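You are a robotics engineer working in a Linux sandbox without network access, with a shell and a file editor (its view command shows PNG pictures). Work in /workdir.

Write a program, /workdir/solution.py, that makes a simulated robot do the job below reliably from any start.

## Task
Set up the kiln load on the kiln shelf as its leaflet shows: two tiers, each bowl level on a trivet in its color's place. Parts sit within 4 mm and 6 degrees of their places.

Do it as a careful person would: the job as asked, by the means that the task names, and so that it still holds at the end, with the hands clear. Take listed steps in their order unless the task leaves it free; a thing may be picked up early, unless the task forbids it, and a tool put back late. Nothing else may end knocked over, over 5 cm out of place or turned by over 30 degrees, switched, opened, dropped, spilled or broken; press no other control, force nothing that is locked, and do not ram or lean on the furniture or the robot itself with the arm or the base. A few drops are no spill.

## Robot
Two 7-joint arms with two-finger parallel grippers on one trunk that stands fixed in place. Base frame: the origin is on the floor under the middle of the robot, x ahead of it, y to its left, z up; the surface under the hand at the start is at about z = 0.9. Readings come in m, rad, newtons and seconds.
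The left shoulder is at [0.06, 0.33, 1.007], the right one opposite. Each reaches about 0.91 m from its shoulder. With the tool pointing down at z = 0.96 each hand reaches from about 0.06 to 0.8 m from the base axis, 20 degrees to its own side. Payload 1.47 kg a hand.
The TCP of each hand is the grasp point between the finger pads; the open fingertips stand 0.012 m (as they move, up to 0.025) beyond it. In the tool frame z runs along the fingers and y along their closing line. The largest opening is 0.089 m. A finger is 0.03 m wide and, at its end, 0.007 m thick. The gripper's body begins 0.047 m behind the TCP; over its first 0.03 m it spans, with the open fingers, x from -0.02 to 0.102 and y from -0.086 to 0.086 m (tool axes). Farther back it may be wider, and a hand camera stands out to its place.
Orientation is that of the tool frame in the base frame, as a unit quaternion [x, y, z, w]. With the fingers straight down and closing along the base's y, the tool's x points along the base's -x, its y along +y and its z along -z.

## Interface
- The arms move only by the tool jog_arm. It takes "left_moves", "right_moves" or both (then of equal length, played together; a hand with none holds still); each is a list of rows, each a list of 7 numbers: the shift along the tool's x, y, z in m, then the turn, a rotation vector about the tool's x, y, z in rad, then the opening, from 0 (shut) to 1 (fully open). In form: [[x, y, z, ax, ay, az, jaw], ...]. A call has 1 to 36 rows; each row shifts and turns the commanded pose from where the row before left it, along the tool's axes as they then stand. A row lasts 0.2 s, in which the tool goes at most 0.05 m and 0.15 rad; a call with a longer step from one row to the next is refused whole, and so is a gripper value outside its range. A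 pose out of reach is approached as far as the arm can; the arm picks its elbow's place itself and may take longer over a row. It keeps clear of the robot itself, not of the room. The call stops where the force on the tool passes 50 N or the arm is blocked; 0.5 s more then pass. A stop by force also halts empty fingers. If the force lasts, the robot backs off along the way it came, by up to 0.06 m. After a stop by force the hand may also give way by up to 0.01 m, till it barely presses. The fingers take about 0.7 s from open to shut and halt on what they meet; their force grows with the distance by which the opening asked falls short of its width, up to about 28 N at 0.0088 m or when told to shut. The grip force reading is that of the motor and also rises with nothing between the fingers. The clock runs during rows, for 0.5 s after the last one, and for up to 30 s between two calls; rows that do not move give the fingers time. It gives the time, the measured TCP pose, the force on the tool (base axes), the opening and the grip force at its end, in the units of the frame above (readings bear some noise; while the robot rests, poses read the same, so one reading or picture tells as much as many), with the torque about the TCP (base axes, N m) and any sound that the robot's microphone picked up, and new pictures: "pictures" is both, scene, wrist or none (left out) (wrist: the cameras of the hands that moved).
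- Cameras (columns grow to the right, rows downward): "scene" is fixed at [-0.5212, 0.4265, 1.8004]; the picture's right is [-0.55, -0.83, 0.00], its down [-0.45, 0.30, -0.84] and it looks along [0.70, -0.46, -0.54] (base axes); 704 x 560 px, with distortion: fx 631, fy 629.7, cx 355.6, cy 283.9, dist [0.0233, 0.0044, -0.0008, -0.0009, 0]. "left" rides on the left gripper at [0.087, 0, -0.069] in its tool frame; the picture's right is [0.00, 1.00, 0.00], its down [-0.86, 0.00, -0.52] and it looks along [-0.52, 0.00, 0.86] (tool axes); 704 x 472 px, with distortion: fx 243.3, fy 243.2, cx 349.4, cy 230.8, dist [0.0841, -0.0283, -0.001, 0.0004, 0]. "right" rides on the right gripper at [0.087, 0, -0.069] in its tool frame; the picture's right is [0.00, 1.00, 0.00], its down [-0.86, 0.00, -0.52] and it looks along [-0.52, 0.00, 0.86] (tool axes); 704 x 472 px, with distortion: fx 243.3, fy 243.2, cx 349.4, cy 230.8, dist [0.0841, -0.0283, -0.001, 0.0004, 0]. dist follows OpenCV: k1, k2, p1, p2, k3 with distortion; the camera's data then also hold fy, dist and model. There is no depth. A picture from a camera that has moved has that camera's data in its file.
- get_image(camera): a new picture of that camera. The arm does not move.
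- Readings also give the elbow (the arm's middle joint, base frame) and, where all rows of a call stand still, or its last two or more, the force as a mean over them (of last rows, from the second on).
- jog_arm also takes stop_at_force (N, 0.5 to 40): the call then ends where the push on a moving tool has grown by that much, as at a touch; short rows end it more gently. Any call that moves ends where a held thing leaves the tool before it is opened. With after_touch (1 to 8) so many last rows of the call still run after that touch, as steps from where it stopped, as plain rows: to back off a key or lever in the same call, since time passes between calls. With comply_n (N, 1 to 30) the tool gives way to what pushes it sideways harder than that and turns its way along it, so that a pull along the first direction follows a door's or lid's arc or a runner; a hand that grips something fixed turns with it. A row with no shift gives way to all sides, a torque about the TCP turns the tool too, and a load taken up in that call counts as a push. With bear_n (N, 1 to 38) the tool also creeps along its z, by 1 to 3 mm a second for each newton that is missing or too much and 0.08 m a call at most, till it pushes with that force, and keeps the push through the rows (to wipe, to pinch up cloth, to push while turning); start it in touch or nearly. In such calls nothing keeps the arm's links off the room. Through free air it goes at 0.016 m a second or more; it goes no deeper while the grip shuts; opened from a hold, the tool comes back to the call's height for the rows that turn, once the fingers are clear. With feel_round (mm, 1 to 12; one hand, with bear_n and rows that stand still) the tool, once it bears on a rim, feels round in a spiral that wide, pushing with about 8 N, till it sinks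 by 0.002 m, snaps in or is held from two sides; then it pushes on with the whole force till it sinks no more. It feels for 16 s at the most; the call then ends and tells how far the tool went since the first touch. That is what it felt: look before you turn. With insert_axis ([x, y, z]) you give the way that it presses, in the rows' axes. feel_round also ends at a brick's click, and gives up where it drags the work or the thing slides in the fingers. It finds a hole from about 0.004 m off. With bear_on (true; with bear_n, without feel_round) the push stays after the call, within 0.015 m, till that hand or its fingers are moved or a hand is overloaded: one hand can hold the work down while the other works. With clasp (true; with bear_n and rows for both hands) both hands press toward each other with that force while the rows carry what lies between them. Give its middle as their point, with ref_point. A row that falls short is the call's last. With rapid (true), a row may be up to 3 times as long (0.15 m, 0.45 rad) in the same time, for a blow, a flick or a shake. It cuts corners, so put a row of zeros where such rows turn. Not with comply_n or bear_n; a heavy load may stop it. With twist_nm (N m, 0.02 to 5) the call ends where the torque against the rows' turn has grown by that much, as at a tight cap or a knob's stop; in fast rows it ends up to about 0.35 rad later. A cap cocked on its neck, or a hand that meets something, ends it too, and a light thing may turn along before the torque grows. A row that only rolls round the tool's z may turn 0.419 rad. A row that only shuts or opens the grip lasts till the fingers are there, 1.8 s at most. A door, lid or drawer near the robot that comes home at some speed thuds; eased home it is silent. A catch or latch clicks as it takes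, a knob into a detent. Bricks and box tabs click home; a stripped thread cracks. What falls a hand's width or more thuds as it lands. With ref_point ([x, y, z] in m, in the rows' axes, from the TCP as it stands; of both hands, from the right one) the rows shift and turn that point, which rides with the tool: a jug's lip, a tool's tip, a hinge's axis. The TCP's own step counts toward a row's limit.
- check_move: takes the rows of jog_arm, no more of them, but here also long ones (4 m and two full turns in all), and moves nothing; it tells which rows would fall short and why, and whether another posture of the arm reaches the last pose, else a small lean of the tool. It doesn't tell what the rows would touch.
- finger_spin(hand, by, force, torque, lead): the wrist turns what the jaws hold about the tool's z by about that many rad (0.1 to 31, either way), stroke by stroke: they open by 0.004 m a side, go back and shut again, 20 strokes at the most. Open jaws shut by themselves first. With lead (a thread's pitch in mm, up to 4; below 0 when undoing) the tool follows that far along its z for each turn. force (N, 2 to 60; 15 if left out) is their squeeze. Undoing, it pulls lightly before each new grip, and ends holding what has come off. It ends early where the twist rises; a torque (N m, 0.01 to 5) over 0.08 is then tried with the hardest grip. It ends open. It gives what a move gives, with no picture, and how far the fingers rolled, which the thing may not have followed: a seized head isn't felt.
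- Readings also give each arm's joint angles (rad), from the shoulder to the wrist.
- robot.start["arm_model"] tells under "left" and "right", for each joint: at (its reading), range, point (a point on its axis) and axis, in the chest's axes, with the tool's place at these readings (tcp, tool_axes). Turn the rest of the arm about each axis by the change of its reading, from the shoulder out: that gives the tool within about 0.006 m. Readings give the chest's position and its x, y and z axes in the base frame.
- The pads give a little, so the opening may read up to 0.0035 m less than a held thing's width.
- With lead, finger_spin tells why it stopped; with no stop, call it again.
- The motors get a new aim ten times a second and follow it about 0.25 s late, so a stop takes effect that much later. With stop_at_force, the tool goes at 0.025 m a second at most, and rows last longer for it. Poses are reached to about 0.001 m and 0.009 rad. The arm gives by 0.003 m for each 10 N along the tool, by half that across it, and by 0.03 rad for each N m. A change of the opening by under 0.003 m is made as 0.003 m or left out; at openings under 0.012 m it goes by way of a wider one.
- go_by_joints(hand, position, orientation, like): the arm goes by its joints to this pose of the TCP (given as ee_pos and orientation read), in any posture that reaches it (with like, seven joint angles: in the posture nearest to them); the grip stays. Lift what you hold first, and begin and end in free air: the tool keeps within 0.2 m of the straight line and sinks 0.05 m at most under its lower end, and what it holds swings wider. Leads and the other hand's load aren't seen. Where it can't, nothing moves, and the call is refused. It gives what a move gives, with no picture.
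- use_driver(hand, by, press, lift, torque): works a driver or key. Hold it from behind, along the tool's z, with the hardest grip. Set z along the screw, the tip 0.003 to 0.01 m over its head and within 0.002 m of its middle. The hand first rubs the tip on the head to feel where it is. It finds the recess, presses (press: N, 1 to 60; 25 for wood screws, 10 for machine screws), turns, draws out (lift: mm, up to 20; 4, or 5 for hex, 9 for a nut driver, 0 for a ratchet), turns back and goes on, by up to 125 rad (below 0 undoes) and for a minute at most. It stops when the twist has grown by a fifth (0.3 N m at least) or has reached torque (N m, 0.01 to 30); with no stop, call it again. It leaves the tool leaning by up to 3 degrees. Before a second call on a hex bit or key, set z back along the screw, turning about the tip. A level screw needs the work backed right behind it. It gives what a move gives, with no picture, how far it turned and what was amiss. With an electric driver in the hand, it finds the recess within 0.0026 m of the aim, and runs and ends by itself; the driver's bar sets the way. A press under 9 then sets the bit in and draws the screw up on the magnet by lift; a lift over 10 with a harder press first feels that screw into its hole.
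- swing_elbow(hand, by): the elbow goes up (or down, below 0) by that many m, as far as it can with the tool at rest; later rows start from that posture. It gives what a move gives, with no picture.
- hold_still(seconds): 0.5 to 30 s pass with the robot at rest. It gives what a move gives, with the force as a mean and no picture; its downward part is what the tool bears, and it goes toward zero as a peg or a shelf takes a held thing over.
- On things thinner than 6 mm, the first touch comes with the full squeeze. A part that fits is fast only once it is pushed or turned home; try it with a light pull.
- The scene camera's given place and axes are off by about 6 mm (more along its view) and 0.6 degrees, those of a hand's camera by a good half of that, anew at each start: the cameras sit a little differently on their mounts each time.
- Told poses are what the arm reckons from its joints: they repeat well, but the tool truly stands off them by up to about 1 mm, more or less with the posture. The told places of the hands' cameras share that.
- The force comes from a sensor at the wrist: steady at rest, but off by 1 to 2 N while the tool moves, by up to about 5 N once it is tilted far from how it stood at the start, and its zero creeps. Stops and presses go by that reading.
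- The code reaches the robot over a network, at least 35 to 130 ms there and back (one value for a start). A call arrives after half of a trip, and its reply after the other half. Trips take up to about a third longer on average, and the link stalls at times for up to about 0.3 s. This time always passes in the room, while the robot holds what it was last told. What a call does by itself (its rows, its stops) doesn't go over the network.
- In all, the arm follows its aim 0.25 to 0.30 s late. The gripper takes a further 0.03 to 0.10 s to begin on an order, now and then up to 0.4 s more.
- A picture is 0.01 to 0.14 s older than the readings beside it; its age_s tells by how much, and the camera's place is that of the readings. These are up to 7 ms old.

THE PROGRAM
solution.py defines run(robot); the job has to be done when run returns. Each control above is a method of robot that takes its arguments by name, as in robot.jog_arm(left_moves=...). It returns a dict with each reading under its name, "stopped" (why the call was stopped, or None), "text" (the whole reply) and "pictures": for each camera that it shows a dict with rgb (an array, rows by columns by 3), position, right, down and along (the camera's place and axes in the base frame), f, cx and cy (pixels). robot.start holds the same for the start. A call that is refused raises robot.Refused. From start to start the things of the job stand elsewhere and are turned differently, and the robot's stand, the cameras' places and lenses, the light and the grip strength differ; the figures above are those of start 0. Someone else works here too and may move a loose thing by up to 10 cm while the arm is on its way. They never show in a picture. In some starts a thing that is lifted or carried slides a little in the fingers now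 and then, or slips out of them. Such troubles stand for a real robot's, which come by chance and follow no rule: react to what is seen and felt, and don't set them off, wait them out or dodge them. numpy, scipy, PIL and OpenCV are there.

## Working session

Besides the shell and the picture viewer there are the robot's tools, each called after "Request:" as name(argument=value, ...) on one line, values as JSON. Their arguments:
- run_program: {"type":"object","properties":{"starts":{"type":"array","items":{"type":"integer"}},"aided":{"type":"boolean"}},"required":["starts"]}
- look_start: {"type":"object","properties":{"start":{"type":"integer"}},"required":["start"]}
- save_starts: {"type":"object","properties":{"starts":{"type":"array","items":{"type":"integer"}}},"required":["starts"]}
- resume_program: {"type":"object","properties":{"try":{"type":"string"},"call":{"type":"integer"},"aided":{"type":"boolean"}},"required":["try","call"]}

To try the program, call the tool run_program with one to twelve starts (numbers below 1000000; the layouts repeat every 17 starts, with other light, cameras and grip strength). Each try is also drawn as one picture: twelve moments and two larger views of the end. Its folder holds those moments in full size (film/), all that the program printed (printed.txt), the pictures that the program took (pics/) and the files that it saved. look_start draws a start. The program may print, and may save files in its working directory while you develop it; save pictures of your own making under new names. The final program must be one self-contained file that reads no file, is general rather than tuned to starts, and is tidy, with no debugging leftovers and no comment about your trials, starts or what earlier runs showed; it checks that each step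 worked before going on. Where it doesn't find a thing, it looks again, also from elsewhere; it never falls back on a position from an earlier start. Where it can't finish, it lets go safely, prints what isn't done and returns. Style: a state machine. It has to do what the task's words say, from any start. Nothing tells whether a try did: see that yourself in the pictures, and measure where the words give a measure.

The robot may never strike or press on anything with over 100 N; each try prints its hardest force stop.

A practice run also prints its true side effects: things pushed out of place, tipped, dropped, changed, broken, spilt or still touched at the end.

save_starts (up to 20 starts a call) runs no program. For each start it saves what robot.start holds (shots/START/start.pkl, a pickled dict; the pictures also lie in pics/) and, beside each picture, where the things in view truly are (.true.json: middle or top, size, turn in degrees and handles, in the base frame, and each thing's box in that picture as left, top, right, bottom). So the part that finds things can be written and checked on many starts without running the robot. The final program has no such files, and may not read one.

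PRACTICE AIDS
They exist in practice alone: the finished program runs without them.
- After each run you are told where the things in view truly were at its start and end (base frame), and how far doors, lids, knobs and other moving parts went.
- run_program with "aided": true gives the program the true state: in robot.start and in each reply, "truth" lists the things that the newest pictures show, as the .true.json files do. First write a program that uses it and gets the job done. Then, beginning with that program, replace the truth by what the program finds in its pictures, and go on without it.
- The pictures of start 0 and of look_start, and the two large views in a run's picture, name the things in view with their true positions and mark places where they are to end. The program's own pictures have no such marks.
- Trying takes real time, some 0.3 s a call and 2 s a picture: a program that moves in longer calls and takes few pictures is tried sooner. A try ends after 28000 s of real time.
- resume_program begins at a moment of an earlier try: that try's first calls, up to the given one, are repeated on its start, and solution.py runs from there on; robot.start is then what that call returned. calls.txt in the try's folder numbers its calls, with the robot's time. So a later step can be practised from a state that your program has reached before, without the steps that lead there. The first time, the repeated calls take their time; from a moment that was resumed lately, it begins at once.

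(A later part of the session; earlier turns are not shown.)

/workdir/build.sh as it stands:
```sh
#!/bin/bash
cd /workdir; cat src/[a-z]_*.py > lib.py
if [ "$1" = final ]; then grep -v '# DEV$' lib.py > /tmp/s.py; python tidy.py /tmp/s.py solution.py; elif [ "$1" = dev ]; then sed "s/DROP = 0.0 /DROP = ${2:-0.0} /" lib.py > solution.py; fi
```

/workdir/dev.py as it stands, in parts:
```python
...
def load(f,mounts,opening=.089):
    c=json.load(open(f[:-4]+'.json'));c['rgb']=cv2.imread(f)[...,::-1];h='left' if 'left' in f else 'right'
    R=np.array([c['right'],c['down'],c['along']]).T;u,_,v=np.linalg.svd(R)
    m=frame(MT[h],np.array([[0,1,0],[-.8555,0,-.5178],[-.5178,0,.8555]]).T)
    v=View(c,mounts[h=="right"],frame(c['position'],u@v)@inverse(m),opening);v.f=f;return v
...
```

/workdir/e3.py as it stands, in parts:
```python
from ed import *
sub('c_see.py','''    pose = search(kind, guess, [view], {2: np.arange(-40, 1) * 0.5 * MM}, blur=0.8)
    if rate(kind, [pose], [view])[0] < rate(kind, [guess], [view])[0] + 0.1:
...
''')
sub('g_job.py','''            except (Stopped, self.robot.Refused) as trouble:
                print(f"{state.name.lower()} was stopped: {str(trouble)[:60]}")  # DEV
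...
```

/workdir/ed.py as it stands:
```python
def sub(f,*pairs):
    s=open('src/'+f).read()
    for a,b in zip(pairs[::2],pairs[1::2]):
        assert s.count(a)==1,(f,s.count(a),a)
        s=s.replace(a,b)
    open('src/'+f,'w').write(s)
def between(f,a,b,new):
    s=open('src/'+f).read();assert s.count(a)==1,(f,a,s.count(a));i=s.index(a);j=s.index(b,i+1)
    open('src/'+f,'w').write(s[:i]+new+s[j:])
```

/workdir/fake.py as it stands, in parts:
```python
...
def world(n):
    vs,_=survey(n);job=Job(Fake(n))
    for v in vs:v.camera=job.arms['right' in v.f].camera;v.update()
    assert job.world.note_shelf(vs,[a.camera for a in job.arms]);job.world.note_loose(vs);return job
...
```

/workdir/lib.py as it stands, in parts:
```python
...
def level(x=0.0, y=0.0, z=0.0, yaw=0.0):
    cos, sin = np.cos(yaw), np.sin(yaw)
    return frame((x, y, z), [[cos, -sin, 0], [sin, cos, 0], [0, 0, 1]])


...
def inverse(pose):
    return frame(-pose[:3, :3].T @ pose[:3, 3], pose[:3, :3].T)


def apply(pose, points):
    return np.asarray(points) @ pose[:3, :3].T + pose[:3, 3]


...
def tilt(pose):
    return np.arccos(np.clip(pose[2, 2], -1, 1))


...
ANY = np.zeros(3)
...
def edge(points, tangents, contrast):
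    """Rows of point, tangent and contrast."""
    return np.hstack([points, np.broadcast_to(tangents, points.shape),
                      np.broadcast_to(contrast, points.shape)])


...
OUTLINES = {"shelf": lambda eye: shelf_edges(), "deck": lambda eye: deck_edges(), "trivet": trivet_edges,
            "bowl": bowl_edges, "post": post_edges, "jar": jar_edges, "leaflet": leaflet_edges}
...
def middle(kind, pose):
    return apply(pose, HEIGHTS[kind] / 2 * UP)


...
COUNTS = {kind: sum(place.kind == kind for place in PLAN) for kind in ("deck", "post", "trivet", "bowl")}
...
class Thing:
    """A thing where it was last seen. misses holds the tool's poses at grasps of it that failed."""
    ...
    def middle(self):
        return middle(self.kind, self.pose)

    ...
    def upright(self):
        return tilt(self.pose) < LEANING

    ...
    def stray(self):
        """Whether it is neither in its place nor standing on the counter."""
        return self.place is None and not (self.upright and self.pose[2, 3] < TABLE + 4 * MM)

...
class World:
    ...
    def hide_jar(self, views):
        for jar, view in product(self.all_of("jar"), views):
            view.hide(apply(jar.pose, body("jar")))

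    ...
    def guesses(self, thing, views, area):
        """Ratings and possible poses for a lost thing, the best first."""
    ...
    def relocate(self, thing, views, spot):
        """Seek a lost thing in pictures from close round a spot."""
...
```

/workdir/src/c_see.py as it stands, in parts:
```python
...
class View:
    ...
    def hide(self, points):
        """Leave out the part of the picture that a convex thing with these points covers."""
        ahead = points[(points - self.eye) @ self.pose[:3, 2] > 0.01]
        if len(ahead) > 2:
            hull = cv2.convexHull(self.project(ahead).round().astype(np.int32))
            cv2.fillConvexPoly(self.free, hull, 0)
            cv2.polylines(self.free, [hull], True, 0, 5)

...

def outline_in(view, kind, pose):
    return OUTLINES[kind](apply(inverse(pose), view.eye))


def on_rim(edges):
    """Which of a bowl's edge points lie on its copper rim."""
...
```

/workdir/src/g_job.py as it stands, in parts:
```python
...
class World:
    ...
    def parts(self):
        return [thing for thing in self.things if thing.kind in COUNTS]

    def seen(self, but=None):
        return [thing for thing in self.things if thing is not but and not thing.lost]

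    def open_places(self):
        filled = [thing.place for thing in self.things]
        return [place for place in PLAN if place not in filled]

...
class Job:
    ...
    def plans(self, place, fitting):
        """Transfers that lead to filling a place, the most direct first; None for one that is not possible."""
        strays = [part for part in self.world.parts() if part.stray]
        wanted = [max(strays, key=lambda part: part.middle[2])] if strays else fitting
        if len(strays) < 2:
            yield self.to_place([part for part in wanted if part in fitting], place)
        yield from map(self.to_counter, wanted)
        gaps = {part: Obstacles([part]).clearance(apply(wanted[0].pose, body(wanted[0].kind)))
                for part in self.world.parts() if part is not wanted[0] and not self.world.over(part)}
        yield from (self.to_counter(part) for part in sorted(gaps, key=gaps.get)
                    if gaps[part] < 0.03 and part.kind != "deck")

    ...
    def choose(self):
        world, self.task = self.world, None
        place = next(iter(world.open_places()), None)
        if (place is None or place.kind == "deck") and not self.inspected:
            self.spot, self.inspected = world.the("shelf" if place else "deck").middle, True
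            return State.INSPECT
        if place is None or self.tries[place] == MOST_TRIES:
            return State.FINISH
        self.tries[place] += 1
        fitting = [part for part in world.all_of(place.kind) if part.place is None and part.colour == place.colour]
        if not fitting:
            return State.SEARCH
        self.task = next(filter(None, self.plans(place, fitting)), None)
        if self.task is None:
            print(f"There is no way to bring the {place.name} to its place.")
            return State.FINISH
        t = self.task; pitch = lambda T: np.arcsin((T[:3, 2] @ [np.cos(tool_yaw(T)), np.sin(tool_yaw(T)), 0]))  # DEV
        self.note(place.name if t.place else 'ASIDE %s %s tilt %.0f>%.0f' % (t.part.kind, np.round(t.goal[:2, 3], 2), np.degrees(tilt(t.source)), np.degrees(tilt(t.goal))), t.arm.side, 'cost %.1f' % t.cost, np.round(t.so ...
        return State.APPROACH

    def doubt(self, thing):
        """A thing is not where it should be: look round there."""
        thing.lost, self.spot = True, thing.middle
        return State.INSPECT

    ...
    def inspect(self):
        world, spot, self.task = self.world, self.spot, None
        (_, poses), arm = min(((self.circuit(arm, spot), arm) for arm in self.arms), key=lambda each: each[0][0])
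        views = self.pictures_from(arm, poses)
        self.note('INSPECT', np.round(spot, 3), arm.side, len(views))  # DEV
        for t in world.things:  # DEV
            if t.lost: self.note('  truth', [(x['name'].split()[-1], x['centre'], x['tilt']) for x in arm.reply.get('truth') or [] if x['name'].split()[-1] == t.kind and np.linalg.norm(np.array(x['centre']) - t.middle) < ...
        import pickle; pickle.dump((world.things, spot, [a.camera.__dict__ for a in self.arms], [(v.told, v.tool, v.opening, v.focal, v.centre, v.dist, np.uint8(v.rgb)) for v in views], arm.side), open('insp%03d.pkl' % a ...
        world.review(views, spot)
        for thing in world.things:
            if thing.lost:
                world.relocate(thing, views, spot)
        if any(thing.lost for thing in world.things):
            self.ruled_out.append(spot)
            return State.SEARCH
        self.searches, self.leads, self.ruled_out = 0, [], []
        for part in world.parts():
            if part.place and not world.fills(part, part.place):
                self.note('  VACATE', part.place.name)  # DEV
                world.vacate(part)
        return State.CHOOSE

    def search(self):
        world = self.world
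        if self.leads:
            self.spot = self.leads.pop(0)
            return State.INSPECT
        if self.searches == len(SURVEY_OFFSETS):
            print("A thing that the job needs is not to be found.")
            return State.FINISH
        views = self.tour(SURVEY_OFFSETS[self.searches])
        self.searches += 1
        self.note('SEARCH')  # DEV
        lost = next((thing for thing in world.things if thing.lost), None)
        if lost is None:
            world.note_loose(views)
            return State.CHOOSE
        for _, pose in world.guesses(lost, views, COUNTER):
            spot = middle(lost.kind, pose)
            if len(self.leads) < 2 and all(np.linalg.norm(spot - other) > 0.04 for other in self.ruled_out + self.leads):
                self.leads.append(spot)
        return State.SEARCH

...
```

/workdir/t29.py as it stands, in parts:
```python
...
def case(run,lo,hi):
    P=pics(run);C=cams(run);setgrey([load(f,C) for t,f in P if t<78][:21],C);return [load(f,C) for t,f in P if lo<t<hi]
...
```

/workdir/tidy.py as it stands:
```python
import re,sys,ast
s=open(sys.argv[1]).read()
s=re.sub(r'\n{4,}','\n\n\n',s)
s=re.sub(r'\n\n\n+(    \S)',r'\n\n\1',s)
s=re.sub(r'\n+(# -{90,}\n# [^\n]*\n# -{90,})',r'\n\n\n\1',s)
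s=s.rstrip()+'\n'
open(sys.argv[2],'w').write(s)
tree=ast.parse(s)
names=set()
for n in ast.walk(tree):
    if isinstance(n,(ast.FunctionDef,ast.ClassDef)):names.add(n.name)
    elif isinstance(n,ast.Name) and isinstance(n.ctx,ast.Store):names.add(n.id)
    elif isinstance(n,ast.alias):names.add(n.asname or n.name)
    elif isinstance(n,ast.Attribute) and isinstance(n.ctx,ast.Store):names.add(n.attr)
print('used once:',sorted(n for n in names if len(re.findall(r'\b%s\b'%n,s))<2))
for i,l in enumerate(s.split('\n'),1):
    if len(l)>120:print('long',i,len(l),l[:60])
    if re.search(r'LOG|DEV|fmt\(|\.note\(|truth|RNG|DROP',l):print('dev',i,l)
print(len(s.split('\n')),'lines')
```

```bash
cd /workdir && python - <<'E'
from ed import *
sub('c_see.py','''def outline_in(view, kind, pose):
    return OUTLINES[kind](apply(inverse(pose), view.eye))
''','''def outline_in(view, kind, pose):
    """A thing's outline as a view shows it. A trivet's wings are dark only while they stand upright."""
    edges = OUTLINES[kind](apply(inverse(pose), view.eye))
    return edge(edges[:, :3], edges[:, 3:6], ANY) if kind == "trivet" and tilt(pose) > 0.5 else edges
''')
sub('g_job.py','''    def open_places(self):''','''    def strays(self):
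        return [part for part in self.seen() if part.kind in COUNTS and part.stray]

    def missing(self):
        """The things that are lost, but for those that a stray may hide."""
        return [thing for thing in self.things if thing.lost and all(
            np.linalg.norm((stray.middle - thing.middle)[:2]) > 0.035 for stray in self.strays())]

    def open_places(self):''',
'''        strays = [part for part in self.world.parts() if part.stray]
        wanted = [max(strays, key=lambda part: part.middle[2])] if strays else fitting
        if len(strays) < 2:
''','''        strays = self.world.strays()
        wanted = [max(strays, key=lambda part: part.middle[2])] if strays else fitting
        if len(strays) < 2 and not any(thing.lost for thing in self.world.things):
''',
'''        place = next(iter(world.open_places()), None)
''','''        if missing := world.missing():
            return self.doubt(missing[0])
        place = next(iter(world.open_places()), None)
''',
'''        if any(thing.lost for thing in world.things):
            self.ruled_out''','''        if world.missing():
            self.ruled_out''',
'''        lost = next((thing for thing in world.things if thing.lost), None)
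''','''        lost = next(iter(world.missing()), None)
''')
E
./build.sh; tail -40 runs/017_start8/log.txt | cut -c1-220; ls runs | tail -12; cat t29.py; python -c "
import json;d=json.load(open('shots/7/pics/'+[f for f in __import__('os').listdir('shots/7/pics') if 'scene' in f and 'true' in f][0]));print([(t['name'],t.get('size')) for t in (d if isinstance(d,list) else d['things'])])" 2>&1 | cut -c1-1500
```

```text
  416 SEARCH
     hyp trivet 0.93 [0.305 0.433 0.91 ] tilt 0 False
     hyp trivet 0.92 [0.512 0.241 0.91 ] tilt 0 False
     hyp trivet 0.89 [0.595 0.205 0.91 ] tilt 0 False
     hyp trivet 0.89 [ 0.449 -0.026  0.924] tilt 0 False
     hyp trivet 0.84 [0.383 0.037 0.924] tilt 0 False
     hyp trivet 0.80 [ 0.382 -0.029  0.924] tilt 0 False
     hyp trivet 0.93 [ 0.449 -0.026  0.921] tilt 0 False
     hyp trivet 0.86 [ 0.381 -0.029  0.921] tilt 0 False
     hyp trivet 0.86 [0.382 0.038 0.921] tilt 0 False
     hyp trivet 0.92 [ 0.449 -0.026  0.921] tilt 0 False
     hyp trivet 0.87 [ 0.381 -0.029  0.921] tilt 0 False
     hyp trivet 0.87 [0.382 0.038 0.921] tilt 0 False
  523 SEARCH
     hyp trivet 0.92 [0.512 0.241 0.91 ] tilt 0 False
     hyp trivet 0.91 [0.306 0.433 0.91 ] tilt 0 False
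     hyp trivet 0.84 [0.596 0.206 0.91 ] tilt 0 False
     hyp trivet 0.86 [0.382 0.038 0.924] tilt 0 False
     hyp trivet 0.84 [ 0.382 -0.028  0.924] tilt 0 False
     hyp trivet 0.83 [ 0.449 -0.026  0.924] tilt 0 False
     hyp trivet 0.91 [ 0.382 -0.029  0.921] tilt 0 False
     hyp trivet 0.91 [0.382 0.038 0.921] tilt 0 False
     hyp trivet 0.87 [ 0.449 -0.027  0.921] tilt 0 False
     hyp trivet 0.91 [ 0.382 -0.029  0.921] tilt 0 False
     hyp trivet 0.91 [0.382 0.038 0.921] tilt 0 False
     hyp trivet 0.87 [ 0.449 -0.027  0.921] tilt 0 False
  628 SEARCH
     hyp trivet 0.90 [0.512 0.241 0.91 ] tilt 0 False
     hyp trivet 0.88 [0.596 0.206 0.91 ] tilt 0 False
     hyp trivet 0.79 [0.305 0.433 0.91 ] tilt 0 False
     hyp trivet 0.89 [0.382 0.038 0.924] tilt 0 False
     hyp trivet 0.88 [ 0.448 -0.026  0.924] tilt 0 False
     hyp trivet 0.88 [ 0.382 -0.029  0.924] tilt 0 False
     hyp trivet 0.91 [ 0.382 -0.029  0.921] tilt 0 False
     hyp trivet 0.91 [ 0.449 -0.026  0.921] tilt 0 False
     hyp trivet 0.86 [0.382 0.038 0.921] tilt 0 False
     hyp trivet 0.91 [ 0.382 -0.029  0.921] tilt 0 False
     hyp trivet 0.91 [ 0.449 -0.026  0.921] tilt 0 False
     hyp trivet 0.87 [0.382 0.038 0.921] tilt 0 False
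     hyp trivet 0.61 [0.66  0.086 0.931] tilt 43 False
015_start15
015_start2
016_start0
016_start1
016_start3
016_start4
016_start5
016_start6
017_start11
017_start7
017_start8
017_start9
from t25 import *
import lib
def case(run,lo,hi):
    P=pics(run);C=cams(run);setgrey([load(f,C) for t,f in P if t<78][:21],C);return [load(f,C) for t,f in P if lo<t<hi]
cases=[('017_start7',98,116,(.397,-.215)),('017_start7',245,265,(.397,-.215)),('017_start11',143,159,None)]
oi=lib.outline_in
def oi2(view,kind,pose):
    e=oi(view,kind,pose)
    if kind=='trivet' and tilt(pose)>.5:e=e.copy();e[:,6:]=0
    return e
if __name__=='__main__':
  ims=[]
  for run,lo,hi,xy in cases:
    vs=case(run,lo,hi);spot=np.mean([v.eye for v in vs],0);area=(spot[0]-.15,spot[0]+.15,spot[1]-.15,spot[1]+.15)
    for feat in ('dark','edge'):
        print(feat,[np.round(g[:2,3],3).tolist() for g in candidates(Pattern(feat,10*MM,blot_pattern,.035,2*MM),vs,area,TABLE,8)])
    lib.outline_in=oi2
    R=[]
    for g in candidates(Pattern('edge',10*MM,blot_pattern,.035,2*MM),vs,area,TABLE,10):
        sv=views_of('trivet',g,vs,most=4)
        if len(sv)<2:continue
        r,p=find_resting('trivet',g[:3,3],TABLE,sv);print('  ',round(r,2),middle('trivet',p),round(np.degrees(tilt(p))));R.append((r,p))
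    p=max([x for x in R if tilt(x[1])>1],key=lambda x:x[0])[1]
    for v in vs:
        im,M=crop(v,middle('trivet',p),.03,360);ed=oi2(v,'trivet',p);px=v.project(apply(p,ed[:,:3]))
        for q,s in zip(px,v.sees(px)):cv2.circle(im,tuple(np.int32(M@np.r_[q,1])),1,(0,255,0) if s else (0,0,255),-1)
        cv2.putText(im,'%.2f n%d'%(rate('trivet',[p],[v])[0],len(ed)),(3,15),0,.5,(0,0,255),1);ims.append(im)
  tile(ims,4)
[('kiln shelf', [0.18, 0.18, 0.014]), ('kiln post', [0.022, 0.022, 0.055]), ('kiln post', [0.022, 0.022, 0.055]), ('kiln post', [0.022, 0.022, 0.055]), ('kiln post', [0.022, 0.022, 0.055]), ('steel deck', [0.172, 0.172, 0.04]), ('wing trivet', [0.044, 0.038, 0.02]), ('red enamel bowl', [0.044, 0.044, 0.02]), ('wing trivet', [0.044, 0.038, 0.02]), ('yellow enamel bowl', [0.044, 0.044, 0.02]), ('wing trivet', [0.044, 0.038, 0.02]), ('green enamel bowl', [0.044, 0.044, 0.02]), ('wing trivet', [0.044, 0.038, 0.02]), ('blue enamel bowl', [0.044, 0.044, 0.02]), ('wing trivet', [0.044, 0.038, 0.02]), ('orange enamel bowl', [0.044, 0.044, 0.02])]
```

```bash
cd /workdir && cat t27.py; cat t25.py | head -20; cat t15.py | head -30
```

```text
from t25 import *
def show(run,vs,spot):
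    n=int(run.split('start')[1]);w=pickle.load(open('worlds.pkl','rb'))[n]
    w.things=[t for t in w.things if t.kind in('shelf','jar','leaflet','deck')]
    th=Thing('post',level(*spot[:2],.9),lost=True);w.things.append(th);t=time.time();w.hide_jar(vs)
    g=w.guesses(th,vs,(spot[0]-.2,spot[0]+.2,spot[1]-.2,spot[1]+.2))
    print(run,'%.1fs'%(time.time()-t),[(round(r,2),np.round(middle('post',p),3).tolist(),round(np.degrees(tilt(p)))) for r,p in g[:6]])
run='015_start2';P=pics(run);C=cams(run);setgrey([load(f,C) for t,f in P if t<80],C)
for lo,hi in ((420,436),(530,547),(550,565),(665,679)):
    vs=[load(f,C) for t,f in P if lo<t<hi];show(run,vs,np.mean([v.eye for v in vs],0))
for run,nums in (('012_start0',(232,234,237,239)),('012_start4',(266,268,270,273))):
    vs=runviews(run,nums);C=[vs[0].camera];P=pics(run)
    sv=[load(f,C*2) for t,f in P[:20] if ('left' in f)==('left' in vs[0].f)];setgrey(sv,C);show(run,vs,np.mean([v.eye for v in vs],0))
from t15 import *
def setgrey(vs,C):
    counter = np.array(list(product(np.arange(0.36, 0.8, 0.02), np.arange(-0.7, 0.4, 0.02), [TABLE])))
    for camera in C:
        camera.grey = np.median(np.vstack([tints(view, counter[view.covers(counter)]) for view in vs if view.camera is camera and view.covers(counter).any()]), 0)
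def post_tints(pose,views):
    out=[]
    for v in views:
        eye=apply(inverse(pose),v.eye);a=np.arctan2(eye[1],eye[0])
        pts=np.array([(POST_RADIUS*np.cos(a+d),POST_RADIUS*np.sin(a+d),z) for d in (-.6,0,.6) for z in np.linspace(6,49,8)*MM])
        out.append(tints(v,apply(pose,pts))-v.camera.grey)
    return np.vstack(out)
if __name__=='__main__':
  for run in sorted(os.path.basename(d) for d in glob.glob('runs/01[35]_*')):
    n=int(run.split('start')[1]);P=pics(run);C=cams(run);vs=[load(f,C) for t,f in P if t<80][:21];setgrey(vs,C)
    for k,_,p in truth(n):
        if k=='post':
            sv=best_views(k,p,views_of(k,p,vs));t=post_tints(p,sv);print(run,np.median(t,0).round(2),np.percentile(np.linalg.norm(t-(.05,-.17),axis=1),[50,75]).round(2),end=' | ')
    print()
  run='015_start2';P=pics(run);C=cams(run);setgrey([load(f,C) for t,f in P if t<80],C)
from dev import *
def pics(run):
    """number of picture by time"""
    out={}
    fs=sorted(glob.glob('runs/%s/pics/*t.png'%run),key=lambda f:int(os.path.basename(f).split('_')[0]))[2:]
    ts=[float(l.split()[1]) for l in open('runs/%s/calls.txt'%run) if 'get_image' in l]
    return list(zip(ts,fs))
def crop(v,p,r=.032,size=300):
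    c=v.project(np.array([p]))[0];d=np.linalg.norm(p-v.eye);h=r*v.focal[0]/d*1.15
    s=size/(2*h);M=np.float32([[s,0,size/2-s*c[0]],[0,s,size/2-s*c[1]]])
    return cv2.warpAffine(np.uint8(v.rgb[...,::-1]),M,(size,size),flags=cv2.INTER_CUBIC),M
def cams(run):
    l=[x for x in open('runs/%s/log.txt'%run) if ' things ' in x][-1];m=eval(l.split('things')[1]);c=[Camera(),Camera()]
    for a,v in zip(c,m):a.mount=np.array(v)/1000
    return c
if __name__=='__main__':
    run='013_start2';P=pics(run);C=cams(run)
    vs=[load(f,C) for t,f in P if 403<t<417]
    ims=[]
    for v in vs:
        for p in ([.544,-.226,.935],[.477,-.22,.935],[.485,-.152,.935],[.551,-.16,.935]):
            ims.append(crop(v,np.array(p))[0])
    tile(ims,4)
```

```bash
cd /workdir && cat > t30.py <<'E'
from t29 import *
for run,lo,hi,xy in cases:
    vs=case(run,lo,hi);spot=np.mean([v.eye for v in vs],0)
    n=int(run.split('start')[1]);w=pickle.load(open('worlds.pkl','rb'))[n]
    w.things=[t for t in w.things if t.kind!='trivet' or np.linalg.norm(t.middle[:2]-spot[:2])>.0]
    th=Thing('trivet',level(*spot[:2],.9),lost=True);w.things.append(th);t=time.time();w.hide_jar(vs)
    g=w.guesses(th,vs,(spot[0]-.2,spot[0]+.2,spot[1]-.2,spot[1]+.2))
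    print(run,'%.1fs'%(time.time()-t),[(round(r,2),np.round(middle('trivet',p),3).tolist(),round(np.degrees(tilt(p)))) for r,p in g[:6]])
    w.relocate(th,vs,spot);print(th.lost,np.round(th.middle,4),np.degrees(tilt(th.pose)))
E
python t30.py; grep -h truth runs/017_start7/log.txt runs/017_start11/log.txt | cut -c1-250 | head -5; python -c "
import json,glob;d=json.load(open(glob.glob('shots/7/pics/*scene*true*')[0]));print([(t['name'],t.get('size')) for t in (d if isinstance(d,list) else d['things'])][16:])" 2>&1 | cut -c1-1500
```

```text
017_start7 3.8s [(np.float64(0.75), [0.397, -0.215, 0.913], 90)]
False [ 0.3968 -0.215   0.9126] 90.00000000054861
017_start7 4.2s [(np.float64(0.74), [0.397, -0.215, 0.913], 90), (np.float64(0.55), [0.307, -0.274, 0.912], 90), (np.float64(0.52), [0.415, -0.364, 0.912], 90), (np.float64(0.51), [0.302, -0.239, 0.912], 90), (np.float64(0.51), [0.539, -0.297, 0.912], 90)]
False [ 0.3969 -0.2149  0.9126] 89.9999999922114
017_start11 4.1s [(np.float64(0.94), [0.486, -0.228, 0.921], 0), (np.float64(0.89), [0.486, -0.225, 0.924], 0), (np.float64(0.87), [0.485, -0.161, 0.921], 0), (np.float64(0.82), [0.485, -0.16, 0.924], 0), (np.float64(0.8), [0.464, -0.073, 0.913], 90), (np.float64(0.73), [0.486, -0.227, 0.91], 180)]
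False [ 0.4863 -0.2282  0.9206] 0.0
  115   truth [('trivet', [0.397, -0.216, 0.919], 90), ('trivet', [0.435, -0.05, 0.91], 0)]
  264   truth [('trivet', [0.397, -0.216, 0.919], 90), ('trivet', [0.435, -0.05, 0.91], 0)]
  417   truth [('trivet', [0.397, -0.216, 0.919], 90), ('trivet', [0.435, -0.05, 0.91], 0)]
  158   truth [('trivet', [0.37, 0.04, 0.91], 0), ('trivet', [0.483, -0.166, 0.921], 0)]
[]
```

```bash
cd /workdir && ./build.sh dev 0.3 && python -c "import solution"
```

```text
(no output)
```

Request:
run_program(starts=[7,8,11,12,13,14], aided=true)

```text
start 7: the program ran to its end; ended at 821 s after 557 calls; force stops 0; side effects: none; picture: runs/018_start7/film.png
truly, at the start (base frame, m): kiln shelf middle [0.515, -0.195, 0.907], turned -90.0 degrees; kiln post middle [0.646, -0.05, 0.927], turned -128.0 degrees; kiln post middle [0.636, 0.047, 0.927], turned 14.0 degrees; kiln post middle [0.66, -0.224, 0.927], turned 133.0 degrees; kiln post middle [0.498, -0.026, 0.927], turned 28.0 degrees; steel deck middle [0.597, -0.393, 0.92], turned -90.0 degrees; wing trivet middle [0.586, -0.014, 0.91], turned 10.0 degrees; red enamel bowl middle [0.54, -0.567, 0.91], turned -38.0 degrees; wing trivet middle [0.465, 0.198, 0.91], turned 23.0 degrees; yellow enamel bowl middle [0.739, -0.348, 0.91], turned -85.0 degrees; wing trivet middle [0.374, -0.222, 0.91], turned -174.0 degrees; green enamel bowl middle [0.732, -0.518, 0.91], turned 27.0 degrees; wing trivet middle [0.435, -0.05, 0.91], turned -107.0 degrees; blue enamel bowl middle [0.634, -0.66, 0.91], turned 175.0 degrees; wing trivet middle [0.412, 0.035, 0.91], turned -77.0 degrees; orange enamel bowl middle [0.528, -0.642, 0.91], turned 155.0 degrees
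truly, at the end (base frame, m): kiln shelf middle [0.515, -0.195, 0.907], turned -90.0 degrees; kiln post middle [0.443, -0.124, 0.936], turned -128.0 degrees; kiln post middle [0.443, -0.267, 0.936], turned 31.0 degrees; kiln post middle [0.587, -0.266, 0.936], turned 8.0 degrees; steel deck middle [0.516, -0.195, 0.975], turned -90.0 degrees; wing trivet middle [0.499, -0.235, 0.975], turned -90.0 degrees; yellow enamel bowl middle [0.549, -0.228, 0.929], turned -145.0 degrees; wing trivet middle [0.57, -0.194, 0.975], turned -89.0 degrees; blue enamel bowl middle [0.48, -0.228, 0.929], turned 133.0 degrees; orange enamel bowl middle [0.565, -0.193, 0.983], turned -160.0 degrees; purple enamel bowl middle [0.492, -0.153, 0.983], turned -46.0 degrees; wing trivet middle [0.489, -0.148, 0.975], turned 30.0 degrees; white enamel bowl middle [0.493, -0.235, 0.983], turned -132.0 degrees; firing fork middle [0.42, -0.585, 0.911], turned -86.0 degrees
Trouble in CARRY: forced drop
Trouble in CARRY: forced drop
Trouble in CARRY: forced drop
Trouble in CARRY: forced drop
The kiln load is set up.

start 8: the program ran to its end; ended at 539 s after 308 calls; force stops 0; side effects: none; picture: runs/018_start8/film.png
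truly, at the start (base frame, m): kiln shelf middle [0.415, 0.005, 0.907], turned -90.0 degrees; kiln post middle [0.436, 0.178, 0.927], turned -172.0 degrees; kiln post middle [0.287, -0.098, 0.927], turned -122.0 degrees; kiln post middle [0.581, 0.05, 0.927], turned -62.0 degrees; kiln post middle [0.593, -0.055, 0.927], turned -122.0 degrees; steel deck middle [0.5, -0.21, 0.92], turned -90.0 degrees; wing trivet middle [0.266, 0.02, 0.91], turned 77.0 degrees; red enamel bowl middle [0.524, -0.467, 0.91], turned 160.0 degrees; wing trivet middle [0.377, 0.182, 0.91], turned 89.0 degrees; yellow enamel bowl middle [0.601, -0.423, 0.91], turned -40.0 degrees; wing trivet middle [0.559, 0.119, 0.91], turned -104.0 degrees; green enamel bowl middle [0.421, -0.363, 0.91], turned -81.0 degrees; wing trivet middle [0.514, 0.236, 0.91], turned -156.0 degrees; blue enamel bowl middle [0.523, -0.368, 0.91], turned -32.0 degrees; wing trivet middle [0.311, 0.434, 0.91], turned -84.0 degrees; orange enamel bowl middle [0.622, -0.52, 0.91], turned 107.0 degrees
truly, at the end (base frame, m): kiln shelf middle [0.415, 0.005, 0.907], turned -90.0 degrees; kiln post middle [0.436, 0.178, 0.927], turned -172.0 degrees; kiln post middle [0.287, -0.098, 0.927], turned -122.0 degrees; kiln post middle [0.581, 0.05, 0.927], turned -62.0 degrees; kiln post middle [0.593, -0.055, 0.927], turned -122.0 degrees; steel deck middle [0.5, -0.21, 0.92], turned -90.0 degrees; wing trivet middle [0.447, -0.022, 0.921], turned 30.0 degrees; red enamel bowl middle [0.306, 0.165, 0.91], turned -123.0 degrees; wing trivet middle [0.378, -0.033, 0.921], turned 150.0 degrees; yellow enamel bowl middle [0.272, 0.019, 0.91], turned 36.0 degrees; wing trivet middle [0.386, 0.038, 0.921], turned -90.0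 degrees; green enamel bowl middle [0.387, 0.05, 0.929], turned -19.0 degrees; wing trivet middle [0.514, 0.236, 0.91], turned -156.0 degrees; blue enamel bowl middle [0.523, -0.368, 0.91], turned -32.0 degrees; wing trivet middle [0.311, 0.434, 0.91], turned -84.0 degrees; orange enamel bowl middle [0.622, -0.52, 0.91], turned 107.0 degrees
Trouble in CARRY: forced drop
Trouble in CARRY: forced drop
Trouble in CARRY: forced drop
Trouble in CARRY: forced drop
There is no way to bring the trivet for the green bowl to its place.
Not done: trivet for the green bowl, red bowl, yellow bowl, green bowl, blue bowl, back left post, back right post, front left post, front right post, deck, trivet for the orange bowl, trivet for the purple bowl, trivet for the white bowl, orange bowl, purple bowl, white bowl

start 11: the program ran to its end; ended at 896 s after 518 calls; force stops 0; side effects: none; picture: runs/018_start11/film.png
truly, at the start (base frame, m): kiln shelf middle [0.454, -0.194, 0.907], turned -89.0 degrees; kiln post middle [0.406, -0.049, 0.927], turned -136.0 degrees; kiln post middle [0.579, 0.013, 0.927], turned -162.0 degrees; kiln post middle [0.494, -0.563, 0.927], turned 168.0 degrees; kiln post middle [0.633, -0.275, 0.927], turned 170.0 degrees; steel deck middle [0.559, -0.417, 0.92], turned -84.0 degrees; wing trivet middle [0.31, -0.02, 0.91], turned -88.0 degrees; red enamel bowl middle [0.698, -0.514, 0.91], turned 161.0 degrees; wing trivet middle [0.37, 0.04, 0.91], turned 98.0 degrees; yellow enamel bowl middle [0.7, -0.425, 0.91], turned -83.0 degrees; wing trivet middle [0.633, -0.081, 0.91], turned -156.0 degrees; green enamel bowl middle [0.574, -0.58, 0.91], turned -178.0 degrees; wing trivet middle [0.564, 0.161, 0.91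], turned -166.0 degrees; blue enamel bowl middle [0.578, -0.648, 0.91], turned 63.0 degrees; wing trivet middle [0.385, 0.191, 0.91], turned 11.0 degrees; orange enamel bowl middle [0.495, -0.722, 0.91], turned -180.0 degrees
truly, at the end (base frame, m): kiln shelf middle [0.454, -0.194, 0.907], turned -89.0 degrees; kiln post middle [0.406, -0.049, 0.927], turned -136.0 degrees; kiln post middle [0.579, 0.013, 0.927], turned -162.0 degrees; kiln post middle [0.494, -0.563, 0.927], turned 168.0 degrees; kiln post middle [0.633, -0.275, 0.927], turned 170.0 degrees; steel deck middle [0.559, -0.417, 0.92], turned -84.0 degrees; wing trivet middle [0.493, -0.226, 0.921], turned -89.0 degrees; red enamel bowl middle [0.698, -0.514, 0.91], turned 161.0 degrees; wing trivet middle [0.37, 0.04, 0.91], turned 98.0 degrees; yellow enamel bowl middle [0.7, -0.425, 0.91], turned -83.0 degrees; wing trivet middle [0.484, -0.166, 0.921], turned 150.0 degrees; green enamel bowl middle [0.574, -0.58, 0.91], turned -178.0 degrees; wing trivet middle [0.564, 0.161, 0.91], turned -166.0 degrees; blue enamel bowl middle [0.578, -0.648, 0.91], turned 63.0 degrees; wing trivet middle [0.385, 0.191, 0.91], turned 11.0 degrees; orange enamel bowl middle [0.495, -0.722, 0.91], turned -180.0 degrees
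Trouble in CARRY: forced drop
Trouble in CARRY: stopped in row 5 (right hand): the held thing left the tool; the commanded pose 
Trouble in CARRY: stopped in row 4 (right hand): the held thing left the tool; the commanded pose 
Not done: trivet for the green bowl, trivet for the blue bowl, red bowl, yellow bowl, green bowl, blue bowl, back left post, back right post, front left post, front right post, deck, trivet for the orange bowl, trivet for the purple bowl, trivet for the white bowl, orange bowl, purple bowl, white bowl

start 12: the program ran to its end; ended at 882 s after 564 calls; force stops 0; side effects: none; picture: runs/018_start12/film.png
truly, at the start (base frame, m): kiln shelf middle [0.515, -0.145, 0.907], turned -90.0 degrees; kiln post middle [0.442, 0.033, 0.927], turned -92.0 degrees; kiln post middle [0.687, 0.142, 0.927], turned 61.0 degrees; kiln post middle [0.669, -0.121, 0.927], turned 28.0 degrees; kiln post middle [0.686, 0.024, 0.927], turned -76.0 degrees; steel deck middle [0.585, -0.387, 0.92], turned -91.0 degrees; wing trivet middle [0.361, 0.0, 0.91], turned 58.0 degrees; red enamel bowl middle [0.526, -0.658, 0.91], turned -72.0 degrees; wing trivet middle [0.403, 0.113, 0.91], turned -155.0 degrees; yellow enamel bowl middle [0.668, -0.241, 0.91], turned 10.0 degrees; wing trivet middle [0.581, 0.261, 0.91], turned 52.0 degrees; green enamel bowl middle [0.372, -0.231, 0.91], turned -158.0 degrees; wing trivet middle [0.658, -0.05, 0.91], turned -124.0 degrees; blue enamel bowl middle [0.738, -0.615, 0.91], turned 138.0 degrees; wing trivet middle [0.508, -0.005, 0.91], turned -128.0 degrees; orange enamel bowl middle [0.601, -0.545, 0.91], turned 166.0 degrees
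truly, at the end (base frame, m): kiln shelf middle [0.515, -0.145, 0.907], turned -90.0 degrees; kiln post middle [0.443, -0.073, 0.936], turned 28.0 degrees; kiln post middle [0.586, -0.217, 0.936], turned 28.0 degrees; kiln post middle [0.443, -0.218, 0.936], turned -92.0 degrees; steel deck middle [0.515, -0.146, 0.975], turned -90.0 degrees; yellow enamel bowl middle [0.55, -0.178, 0.929], turned 41.0 degrees; wing trivet middle [0.497, -0.188, 0.975], turned -89.0 degrees; wing trivet middle [0.488, -0.178, 0.921], turned -90.0 degrees; blue enamel bowl middle [0.481, -0.177, 0.929], turned -26.0 degrees; wing trivet middle [0.569, -0.146, 0.975], turned -90.0 degrees; orange enamel bowl middle [0.563, -0.146, 0.983], turned -118.0 degrees; wing trivet middle [0.555, -0.178, 0.921], turned -90.0 degrees; purple enamel bowl middle [0.491, -0.105, 0.983], turned 3.0 degrees; wing trivet middle [0.489, -0.099, 0.975], turned 30.0 degrees; white enamel bowl middle [0.493, -0.188, 0.983], turned 40.0 degrees; firing fork middle [0.42, -0.535, 0.911], turned -86.0 degrees
Trouble in CARRY: forced drop
Trouble in CARRY: forced drop
The kiln load is set up.

start 13: the program ran to its end; ended at 1206 s after 753 calls; force stops 0; side effects: none; picture: runs/018_start13/film.png
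truly, at the start (base frame, m): kiln shelf middle [0.419, -0.1, 0.907], turned 173.0 degrees; kiln post middle [0.595, -0.05, 0.927], turned -57.0 degrees; kiln post middle [0.645, 0.139, 0.927], turned -55.0 degrees; kiln post middle [0.582, -0.171, 0.927], turned -141.0 degrees; kiln post middle [0.692, -0.247, 0.927], turned 150.0 degrees; steel deck middle [0.55, -0.31, 0.92], turned -90.0 degrees; wing trivet middle [0.587, 0.22, 0.91], turned -139.0 degrees; red enamel bowl middle [0.599, -0.56, 0.91], turned -30.0 degrees; wing trivet middle [0.419, 0.089, 0.91], turned 21.0 degrees; yellow enamel bowl middle [0.639, -0.458, 0.91], turned 59.0 degrees; wing trivet middle [0.485, 0.038, 0.91], turned -89.0 degrees; green enamel bowl middle [0.463, -0.479, 0.91], turned -74.0 degrees; wing trivet middle [0.565, 0.016, 0.91], turned -30.0 degrees; blue enamel bowl middle [0.69, -0.557, 0.91], turned 74.0 degrees; wing trivet middle [0.322, 0.129, 0.91], turned 4.0 degrees; orange enamel bowl middle [0.539, -0.446, 0.91], turned 56.0 degrees
truly, at the end (base frame, m): kiln shelf middle [0.419, -0.1, 0.907], turned 173.0 degrees; kiln post middle [0.482, -0.181, 0.936], turned -64.0 degrees; kiln post middle [0.356, -0.021, 0.936], turned 46.0 degrees; kiln post middle [0.339, -0.163, 0.936], turned -118.0 degrees; steel deck middle [0.419, -0.101, 0.975], turned 173.0 degrees; wing trivet middle [0.431, -0.106, 0.977], turned 173.0 degrees; red enamel bowl middle [0.448, -0.137, 0.929], turned 23.0 degrees; wing trivet middle [0.396, -0.06, 0.921], turned -67.0 degrees; yellow enamel bowl middle [0.382, -0.128, 0.929], turned 180.0 degrees; wing trivet middle [0.387, -0.126, 0.921], turned -67.0 degrees; green enamel bowl middle [0.454, -0.072, 0.929], turned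 -22.0 degrees; wing trivet middle [0.453, -0.135, 0.921], turned -67.0 degrees; blue enamel bowl middle [0.39, -0.064, 0.929], turned 169.0 degrees; wing trivet middle [0.461, -0.068, 0.921], turned -67.0 degrees; orange enamel bowl middle [0.538, -0.446, 0.91], turned 55.0 degrees; wing trivet middle [0.374, 0.208, 0.91], turned -84.0 degrees
Trouble in CARRY: forced drop
Trouble in CARRY: forced drop
Trouble in CARRY: forced drop
Trouble in CARRY: forced drop
Trouble in CARRY: forced drop
Trouble in CARRY: forced drop
A thing that the job needs is not to be found.
Not done: trivet for the orange bowl, trivet for the purple bowl, trivet for the white bowl, orange bowl, purple bowl, white bowl

start 14: the program ran to its end; ended at 593 s after 379 calls; force stops 0; side effects: none; picture: runs/018_start14/film.png
truly, at the start (base frame, m): kiln shelf middle [0.442, -0.082, 0.907], turned -91.0 degrees; kiln post middle [0.306, 0.033, 0.927], turned 74.0 degrees; kiln post middle [0.282, -0.143, 0.927], turned -58.0 degrees; kiln post middle [0.311, 0.095, 0.927], turned 114.0 degrees; kiln post middle [0.52, 0.081, 0.927], turned -73.0 degrees; steel deck middle [0.492, -0.298, 0.92], turned -86.0 degrees; wing trivet middle [0.282, -0.07, 0.91], turned 38.0 degrees; red enamel bowl middle [0.644, -0.321, 0.91], turned 166.0 degrees; wing trivet middle [0.276, 0.158, 0.91], turned -164.0 degrees; yellow enamel bowl middle [0.632, -0.458, 0.91], turned -119.0 degrees; wing trivet middle [0.393, 0.081, 0.91], turned -28.0 degrees; green enamel bowl middle [0.613, -0.576, 0.91], turned 87.0 degrees; wing trivet middle [0.58, 0.159, 0.91], turned -179.0 degrees; blue enamel bowl middle [0.443, -0.599, 0.91], turned 45.0 degrees; wing trivet middle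 [0.441, 0.294, 0.91], turned -117.0 degrees; orange enamel bowl middle [0.489, -0.442, 0.91], turned -27.0 degrees
truly, at the end (base frame, m): kiln shelf middle [0.442, -0.082, 0.907], turned -91.0 degrees; kiln post middle [0.306, 0.033, 0.927], turned 74.0 degrees; kiln post middle [0.282, -0.143, 0.927], turned -58.0 degrees; kiln post middle [0.514, -0.01, 0.936], turned 73.0 degrees; kiln post middle [0.63, -0.051, 0.911], turned 2.0 degrees; steel deck middle [0.492, -0.298, 0.92], turned -86.0 degrees; wing trivet middle [0.473, -0.11, 0.921], turned 30.0 degrees; red enamel bowl middle [0.476, -0.049, 0.929], turned -149.0 degrees; wing trivet middle [0.473, -0.053, 0.921], turned 149.0 degrees; yellow enamel bowl middle [0.474, -0.114, 0.929], turned -35.0 degrees; wing trivet middle [0.416, -0.048, 0.921], turned -91.0 degrees; green enamel bowl middle [0.411, -0.05, 0.929], turned 131.0 degrees; wing trivet middle [0.406, -0.119, 0.921], turned 150.0 degrees; blue enamel bowl middle [0.409, -0.113, 0.929], turned 120.0 degrees; wing trivet middle [0.441, 0.294, 0.91], turned -117.0 degrees; orange enamel bowl middle [0.489, -0.442, 0.91], turned -27.0 degrees
Trouble in CARRY: forced drop
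Trouble in CARRY: forced drop
Trouble in CARRY: forced drop
Trouble in CARRY: forced drop
Trouble in CARRY: forced drop
There is no way to bring the back right post to its place.
Not done: back right post, front left post, front right post, deck, trivet for the orange bowl, trivet for the purple bowl, trivet for the white bowl, orange bowl, purple bowl, white bowl
```

```bash
cd /workdir && grep -v "hyp\|free \|  base" runs/018_start8/log.txt | sed -n '/STOP/,$p' | cut -c1-200 | tail -90
```

```text
  156   held 1.5 0.78 [-0.0 -0.0 -0.0|0.0 0.0 0.0] T<-1.6 0.1 -0.1|0.6 t0>
  164   touch True [-0.8 0.1 -0.1|0.2 0.0 0.0] [0.2, -0.4, 0.4] T<-3.1 0.3 -0.2|-0.1 t0>
  166   check 0.82 [-1.4 0.4 0.0|-0.0 0.0 0.5] T<-2.0 0.1 -0.2|-0.7 t0>
  166 trivet for the green bowl right cost 0.1 [0.553 0.122] pitch 0.00 -0.00
  170   hover 0.86 [1.4 1.0 0.0|-0.0 0.0 0.8] T<-0.8 -0.2 -0.2|0.4 t0>
  175   shut 1.5 0.82 [0.3 0.2 0.2|-0.1 -0.3 0.1] T<-1.0 -0.3 -0.2|0.3 t0>
  178   held 1.5 0.69 [-0.0 0.0 0.0|0.0 0.0 0.0] T<-1.1 -0.3 0.0|-0.3 t0>
  186   touch True [-0.7 0.1 -0.0|0.1 0.1 -0.3] [-0.3, -0.2, 0.5] T<-2.1 -0.8 -0.2|-0.1 t0>
  188   check 0.84 [-0.6 -0.2 0.0|0.0 0.0 -0.1] T<-1.4 -1.1 -0.2|0.0 t0>
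  188 trivet for the blue bowl right cost 0.2 [0.383 0.182] pitch -0.00 -0.00
  192   hover 0.87 [2.0 -0.6 0.0|-0.0 0.0 0.1] T<-2.0 0.6 -0.1|0.2 t0>
  196   shut 1.5 0.80 [0.5 0.3 -0.1|0.2 0.2 -0.2] T<-2.5 -0.4 -0.1|0.4 t0>
  200 STOP carry: forced drop
  200   recover [ 0.372 -0.046  0.966] 0.0361
  219 INSPECT [ 0.382 -0.029  0.91 ] right 4
  219   truth [('trivet', [0.446, -0.021, 0.921], 0), ('trivet', [0.379, -0.037, 0.923], 5), ('trivet', [0.388, 0.039, 0.921], 0)]
   review post  0.80 [0.6 0.9 0.1|-0.0 -0.0 0.0]  
   review shelf  0.95 [0.3 1.3 -0.0|-0.0 0.0 -0.1]  
   review trivet  0.90 [-0.5 -0.7 0.1|-0.0 -0.0 0.2] off [0.6 1.8 0.1|-0.0 0.0 -119.3] 
   review trivet  0.91 [0.2 0.6 0.1|-0.0 0.0 -0.7] off [-0.8 -0.6 0.1|-0.0 -0.0 118.7] 
   review trivet  0.89 [-0.3 -0.2 0.1|-0.0 -0.0 0.2] off [0.1 1.0 0.1|-0.0 0.0 -119.9] 
   found trivet  0.88 [ 0.381 -0.032  0.924] tilt 5 from [ 0.382 -0.029  0.91 ]
  219 trivet for the blue bowl right cost 0.2 [ 0.381 -0.032] pitch 0.09 -0.00
  230   hover 0.85 [0.5 0.4 -0.1|0.1 0.0 1.3] T<-2.1 -0.0 -3.1|-0.5 t5>
  234   shut 1.5 0.77 [0.2 0.3 -0.8|0.1 0.1 0.2] T<-2.8 0.1 -3.0|-0.7 t5>
  236   held 1.5 0.75 [-0.0 0.0 0.0|0.0 0.0 0.0] T<-1.5 0.2 -2.1|-0.3 t0>
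  243   touch True [0.2 -0.5 2.0|-0.0 0.3 0.1] [0.1, 0.1, 0.6] T<-1.4 -1.0 -0.2|-0.2 t1>
  246   check 0.82 [1.0 -0.4 0.0|-0.0 0.0 0.4] T<-2.2 -0.8 -0.2|-0.6 t0>
  246 red bowl right cost 1.3 [ 0.524 -0.467] pitch -0.15 -0.15
  251   hover 0.83 [1.6 0.1 0.0|-0.0 -0.0 -0.0] T<-1.9 0.0 -0.1|-50.0 t0>
  256   shut 43.1 0.71 [-0.3 0.0 0.2|-0.0 -0.0 0.0] T<-1.0 0.1 -0.1|-50.0 t0>
  262   held 43.1 0.74 [-0.0 0.0 0.0|0.0 0.0 0.0] T<-1.8 -0.1 0.5|-50.1 t0>
  269   touch True [-0.1 0.1 -0.1|0.2 0.3 -0.1] [0.0, 0.0, 0.8] T<-1.3 -0.5 -0.2|-50.2 t0>
  272   check 0.75 [-0.5 -0.1 -0.0|0.0 -0.0 0.0] T<-0.4 -0.1 -0.2|-50.3 t0>
  272 yellow bowl right cost 0.9 [ 0.601 -0.423] pitch 0.00 -0.00
  277   hover 0.81 [2.0 -0.3 0.0|-0.0 -0.0 0.0] T<-1.4 0.3 -0.0|110.0 t0>
  282   shut 43.1 0.68 [-0.7 0.0 0.2|0.2 -0.1 0.3] T<-1.4 -0.4 -0.0|110.0 t0>
  286 STOP carry: forced drop
  286   recover [ 0.486 -0.108  0.987] 0.0757
  301 INSPECT [ 0.48  -0.107  0.91 ] right 4
  301   truth [('bowl', [0.448, 0.038, 0.929], 0), ('bowl', [0.482, -0.161, 0.92], 0)]
   review post  0.73 [-0.9 0.2 0.1|0.0 -0.0 0.0]  
   review shelf  0.89 [-1.4 0.0 0.1|-0.0 -0.0 -0.1]  
   review deck  0.63 [-0.1 0.5 0.1|0.0 0.0 -0.0]  
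   review trivet  0.82 [-0.7 -0.1 0.1|0.0 0.0 -0.5] off [-0.6 -0.0 0.1|0.0 0.0 -120.1] 
   review trivet  0.88 [0.2 0.6 0.1|-0.0 -0.0 0.2] off [1.0 1.3 0.2|-0.0 0.0 -119.1] 
   found bowl yellow 0.89 [ 0.481 -0.161  0.921] tilt 0 from [ 0.48  -0.107  0.91 ]
  301 yellow bowl right cost 1.1 [ 0.481 -0.161] pitch -0.00 -0.00
  315   hover 0.79 [-0.6 -0.7 0.0|-0.0 -0.0 0.0] T<1.3 0.9 -1.0|115.0 t0>
  319   shut 43.6 0.67 [0.0 0.0 -0.1|0.4 -0.0 -0.1] T<0.9 -0.4 -1.0|115.0 t0>
  323   held 43.6 0.72 [-0.0 0.0 -0.0|0.0 0.0 0.0] T<1.5 -0.7 -0.6|114.7 t0>
  330   touch True [0.3 0.3 0.5|0.0 0.2 0.1] [0.1, 0.0, 0.6] T<1.7 0.6 -0.2|114.9 t0>
  332   check 0.77 [0.9 1.2 -0.0|0.0 0.0 0.0] T<1.0 -0.6 -0.2|115.0 t0>
  332 green bowl right cost 0.5 [ 0.42  -0.364] pitch 0.00 -0.00
  337   hover 0.83 [1.2 0.8 0.0|-0.0 -0.0 0.0] T<-1.3 0.3 -0.1|69.0 t0>
  341   shut 43.1 0.75 [0.2 0.0 0.5|0.1 0.1 -0.3] T<-1.3 -0.3 -0.1|69.0 t0>
  346 STOP carry: forced drop
  346   recover [0.388 0.038 0.981] 0.0763
  362 INSPECT [0.383 0.038 0.91 ] right 4
  362   truth [('bowl', [0.448, 0.038, 0.929], 0), ('bowl', [0.451, -0.027, 0.929], 0), ('bowl', [0.387, 0.05, 0.929], 56)]
   review shelf  0.93 [-1.1 -0.3 0.0|0.0 0.0 -0.1]  
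   review trivet  0.84 [0.2 -0.3 0.1|-0.0 -0.0 0.4] off [-0.9 -0.1 0.2|-0.0 -0.0 -119.7] 
   review trivet  0.56 [1.9 -1.7 0.1|-0.0 -0.0 0.6] off [-2.3 0.2 0.2|-0.0 0.0 -119.3] LOST
   review bowl yellow 0.87 [2.1 0.5 -0.0|-0.0 0.0 -0.0] off [3.0 1.8 -0.0|-0.0 0.0 0.0] 
   review bowl red 0.92 [-0.6 0.2 0.0|0.0 0.0 -0.0] off [-1.0 0.1 0.0|0.0 0.0 0.0] 
   found trivet  0.67 [0.379 0.036 0.92 ] tilt 171 from [0.382 0.039 0.921]
   found bowl green 0.72 [0.378 0.049 0.926] tilt 67 from [0.383 0.038 0.91 ]
  362   VACATE trivet for the green bowl
  362   VACATE yellow bowl
  362 ASIDE bowl [0.27 0.02] tilt 0>0 right cost 2.5 [ 0.451 -0.026] pitch -0.30 -0.30
  398   hover 0.81 [2.7 0.3 -0.0|-0.0 -0.0 0.0] T<-2.0 0.1 -0.2|-125.8 t0>
  402   shut 43.6 0.77 [0.8 0.0 0.6|0.0 -0.5 -0.2] T<-1.1 0.3 -0.2|-125.8 t0>
  406   held 43.1 0.73 [-0.0 -0.0 -0.0|0.0 0.0 0.0] T<-1.4 0.5 -0.6|-129.0 t1>
  413   touch True [-0.3 0.5 0.2|-0.4 -0.1 0.0] [0.1, -0.2, 0.6] T<-1.2 0.6 0.0|-129.0 t1>
  431 INSPECT [0.271 0.018 0.91 ] right 4
   review bowl yellow 0.92 [-1.5 0.7 0.1|0.0 0.0 -0.0]  
   review post  0.83 [-0.6 0.6 0.1|0.0 -0.0 0.0]  
   review trivet  0.81 [-0.3 -0.2 0.1|-0.0 -0.0 1.3] off [-1.0 0.3 0.3|-0.0 0.0 -118.4] 
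   review bowl green 0.74 [3.7 0.5 1.4|0.5 2.5 1.2]  
   review trivet  0.65 [-1.7 2.8 -0.2|7.1 2.4 -1.0]  LOST
  431 ASIDE bowl [0.31 0.16] tilt 0>0 right cost 2.1 [0.447 0.038] pitch -0.15 -0.15
  470   hover 0.76 [1.3 0.1 -0.0|0.0 -0.0 0.0] T<-0.3 -0.2 -0.2|-48.6 t0>
  474   shut 42.9 0.61 [-0.1 0.0 0.4|0.4 -0.0 -0.4] T<-0.3 -0.3 -0.2|-48.6 t0>
  478   held 42.9 0.70 [-0.0 0.0 0.0|0.0 0.0 0.0] T<-0.4 -0.3 -0.8|-48.0 t0>
  485   touch True [-0.3 -0.5 0.2|-0.2 0.3 -0.1] [0.2, 0.1, 0.7] T<-1.0 0.4 0.0|-48.0 t0>
  500 INSPECT [0.307 0.165 0.91 ] right 4
  500   truth [('trivet', [0.447, -0.022, 0.921], 0), ('trivet', [0.378, -0.033, 0.921], 0), ('trivet', [0.386, 0.038, 0.921], 0)]
   review bowl red 0.93 [-0.9 -0.8 0.0|0.0 0.0 0.0]  
   review post  0.81 [-0.7 1.0 0.1|0.0 -0.0 -0.0]  
   review bowl green 0.71 [-1.1 3.9 -1.8|0.6 -5.4 -1.5]  
```

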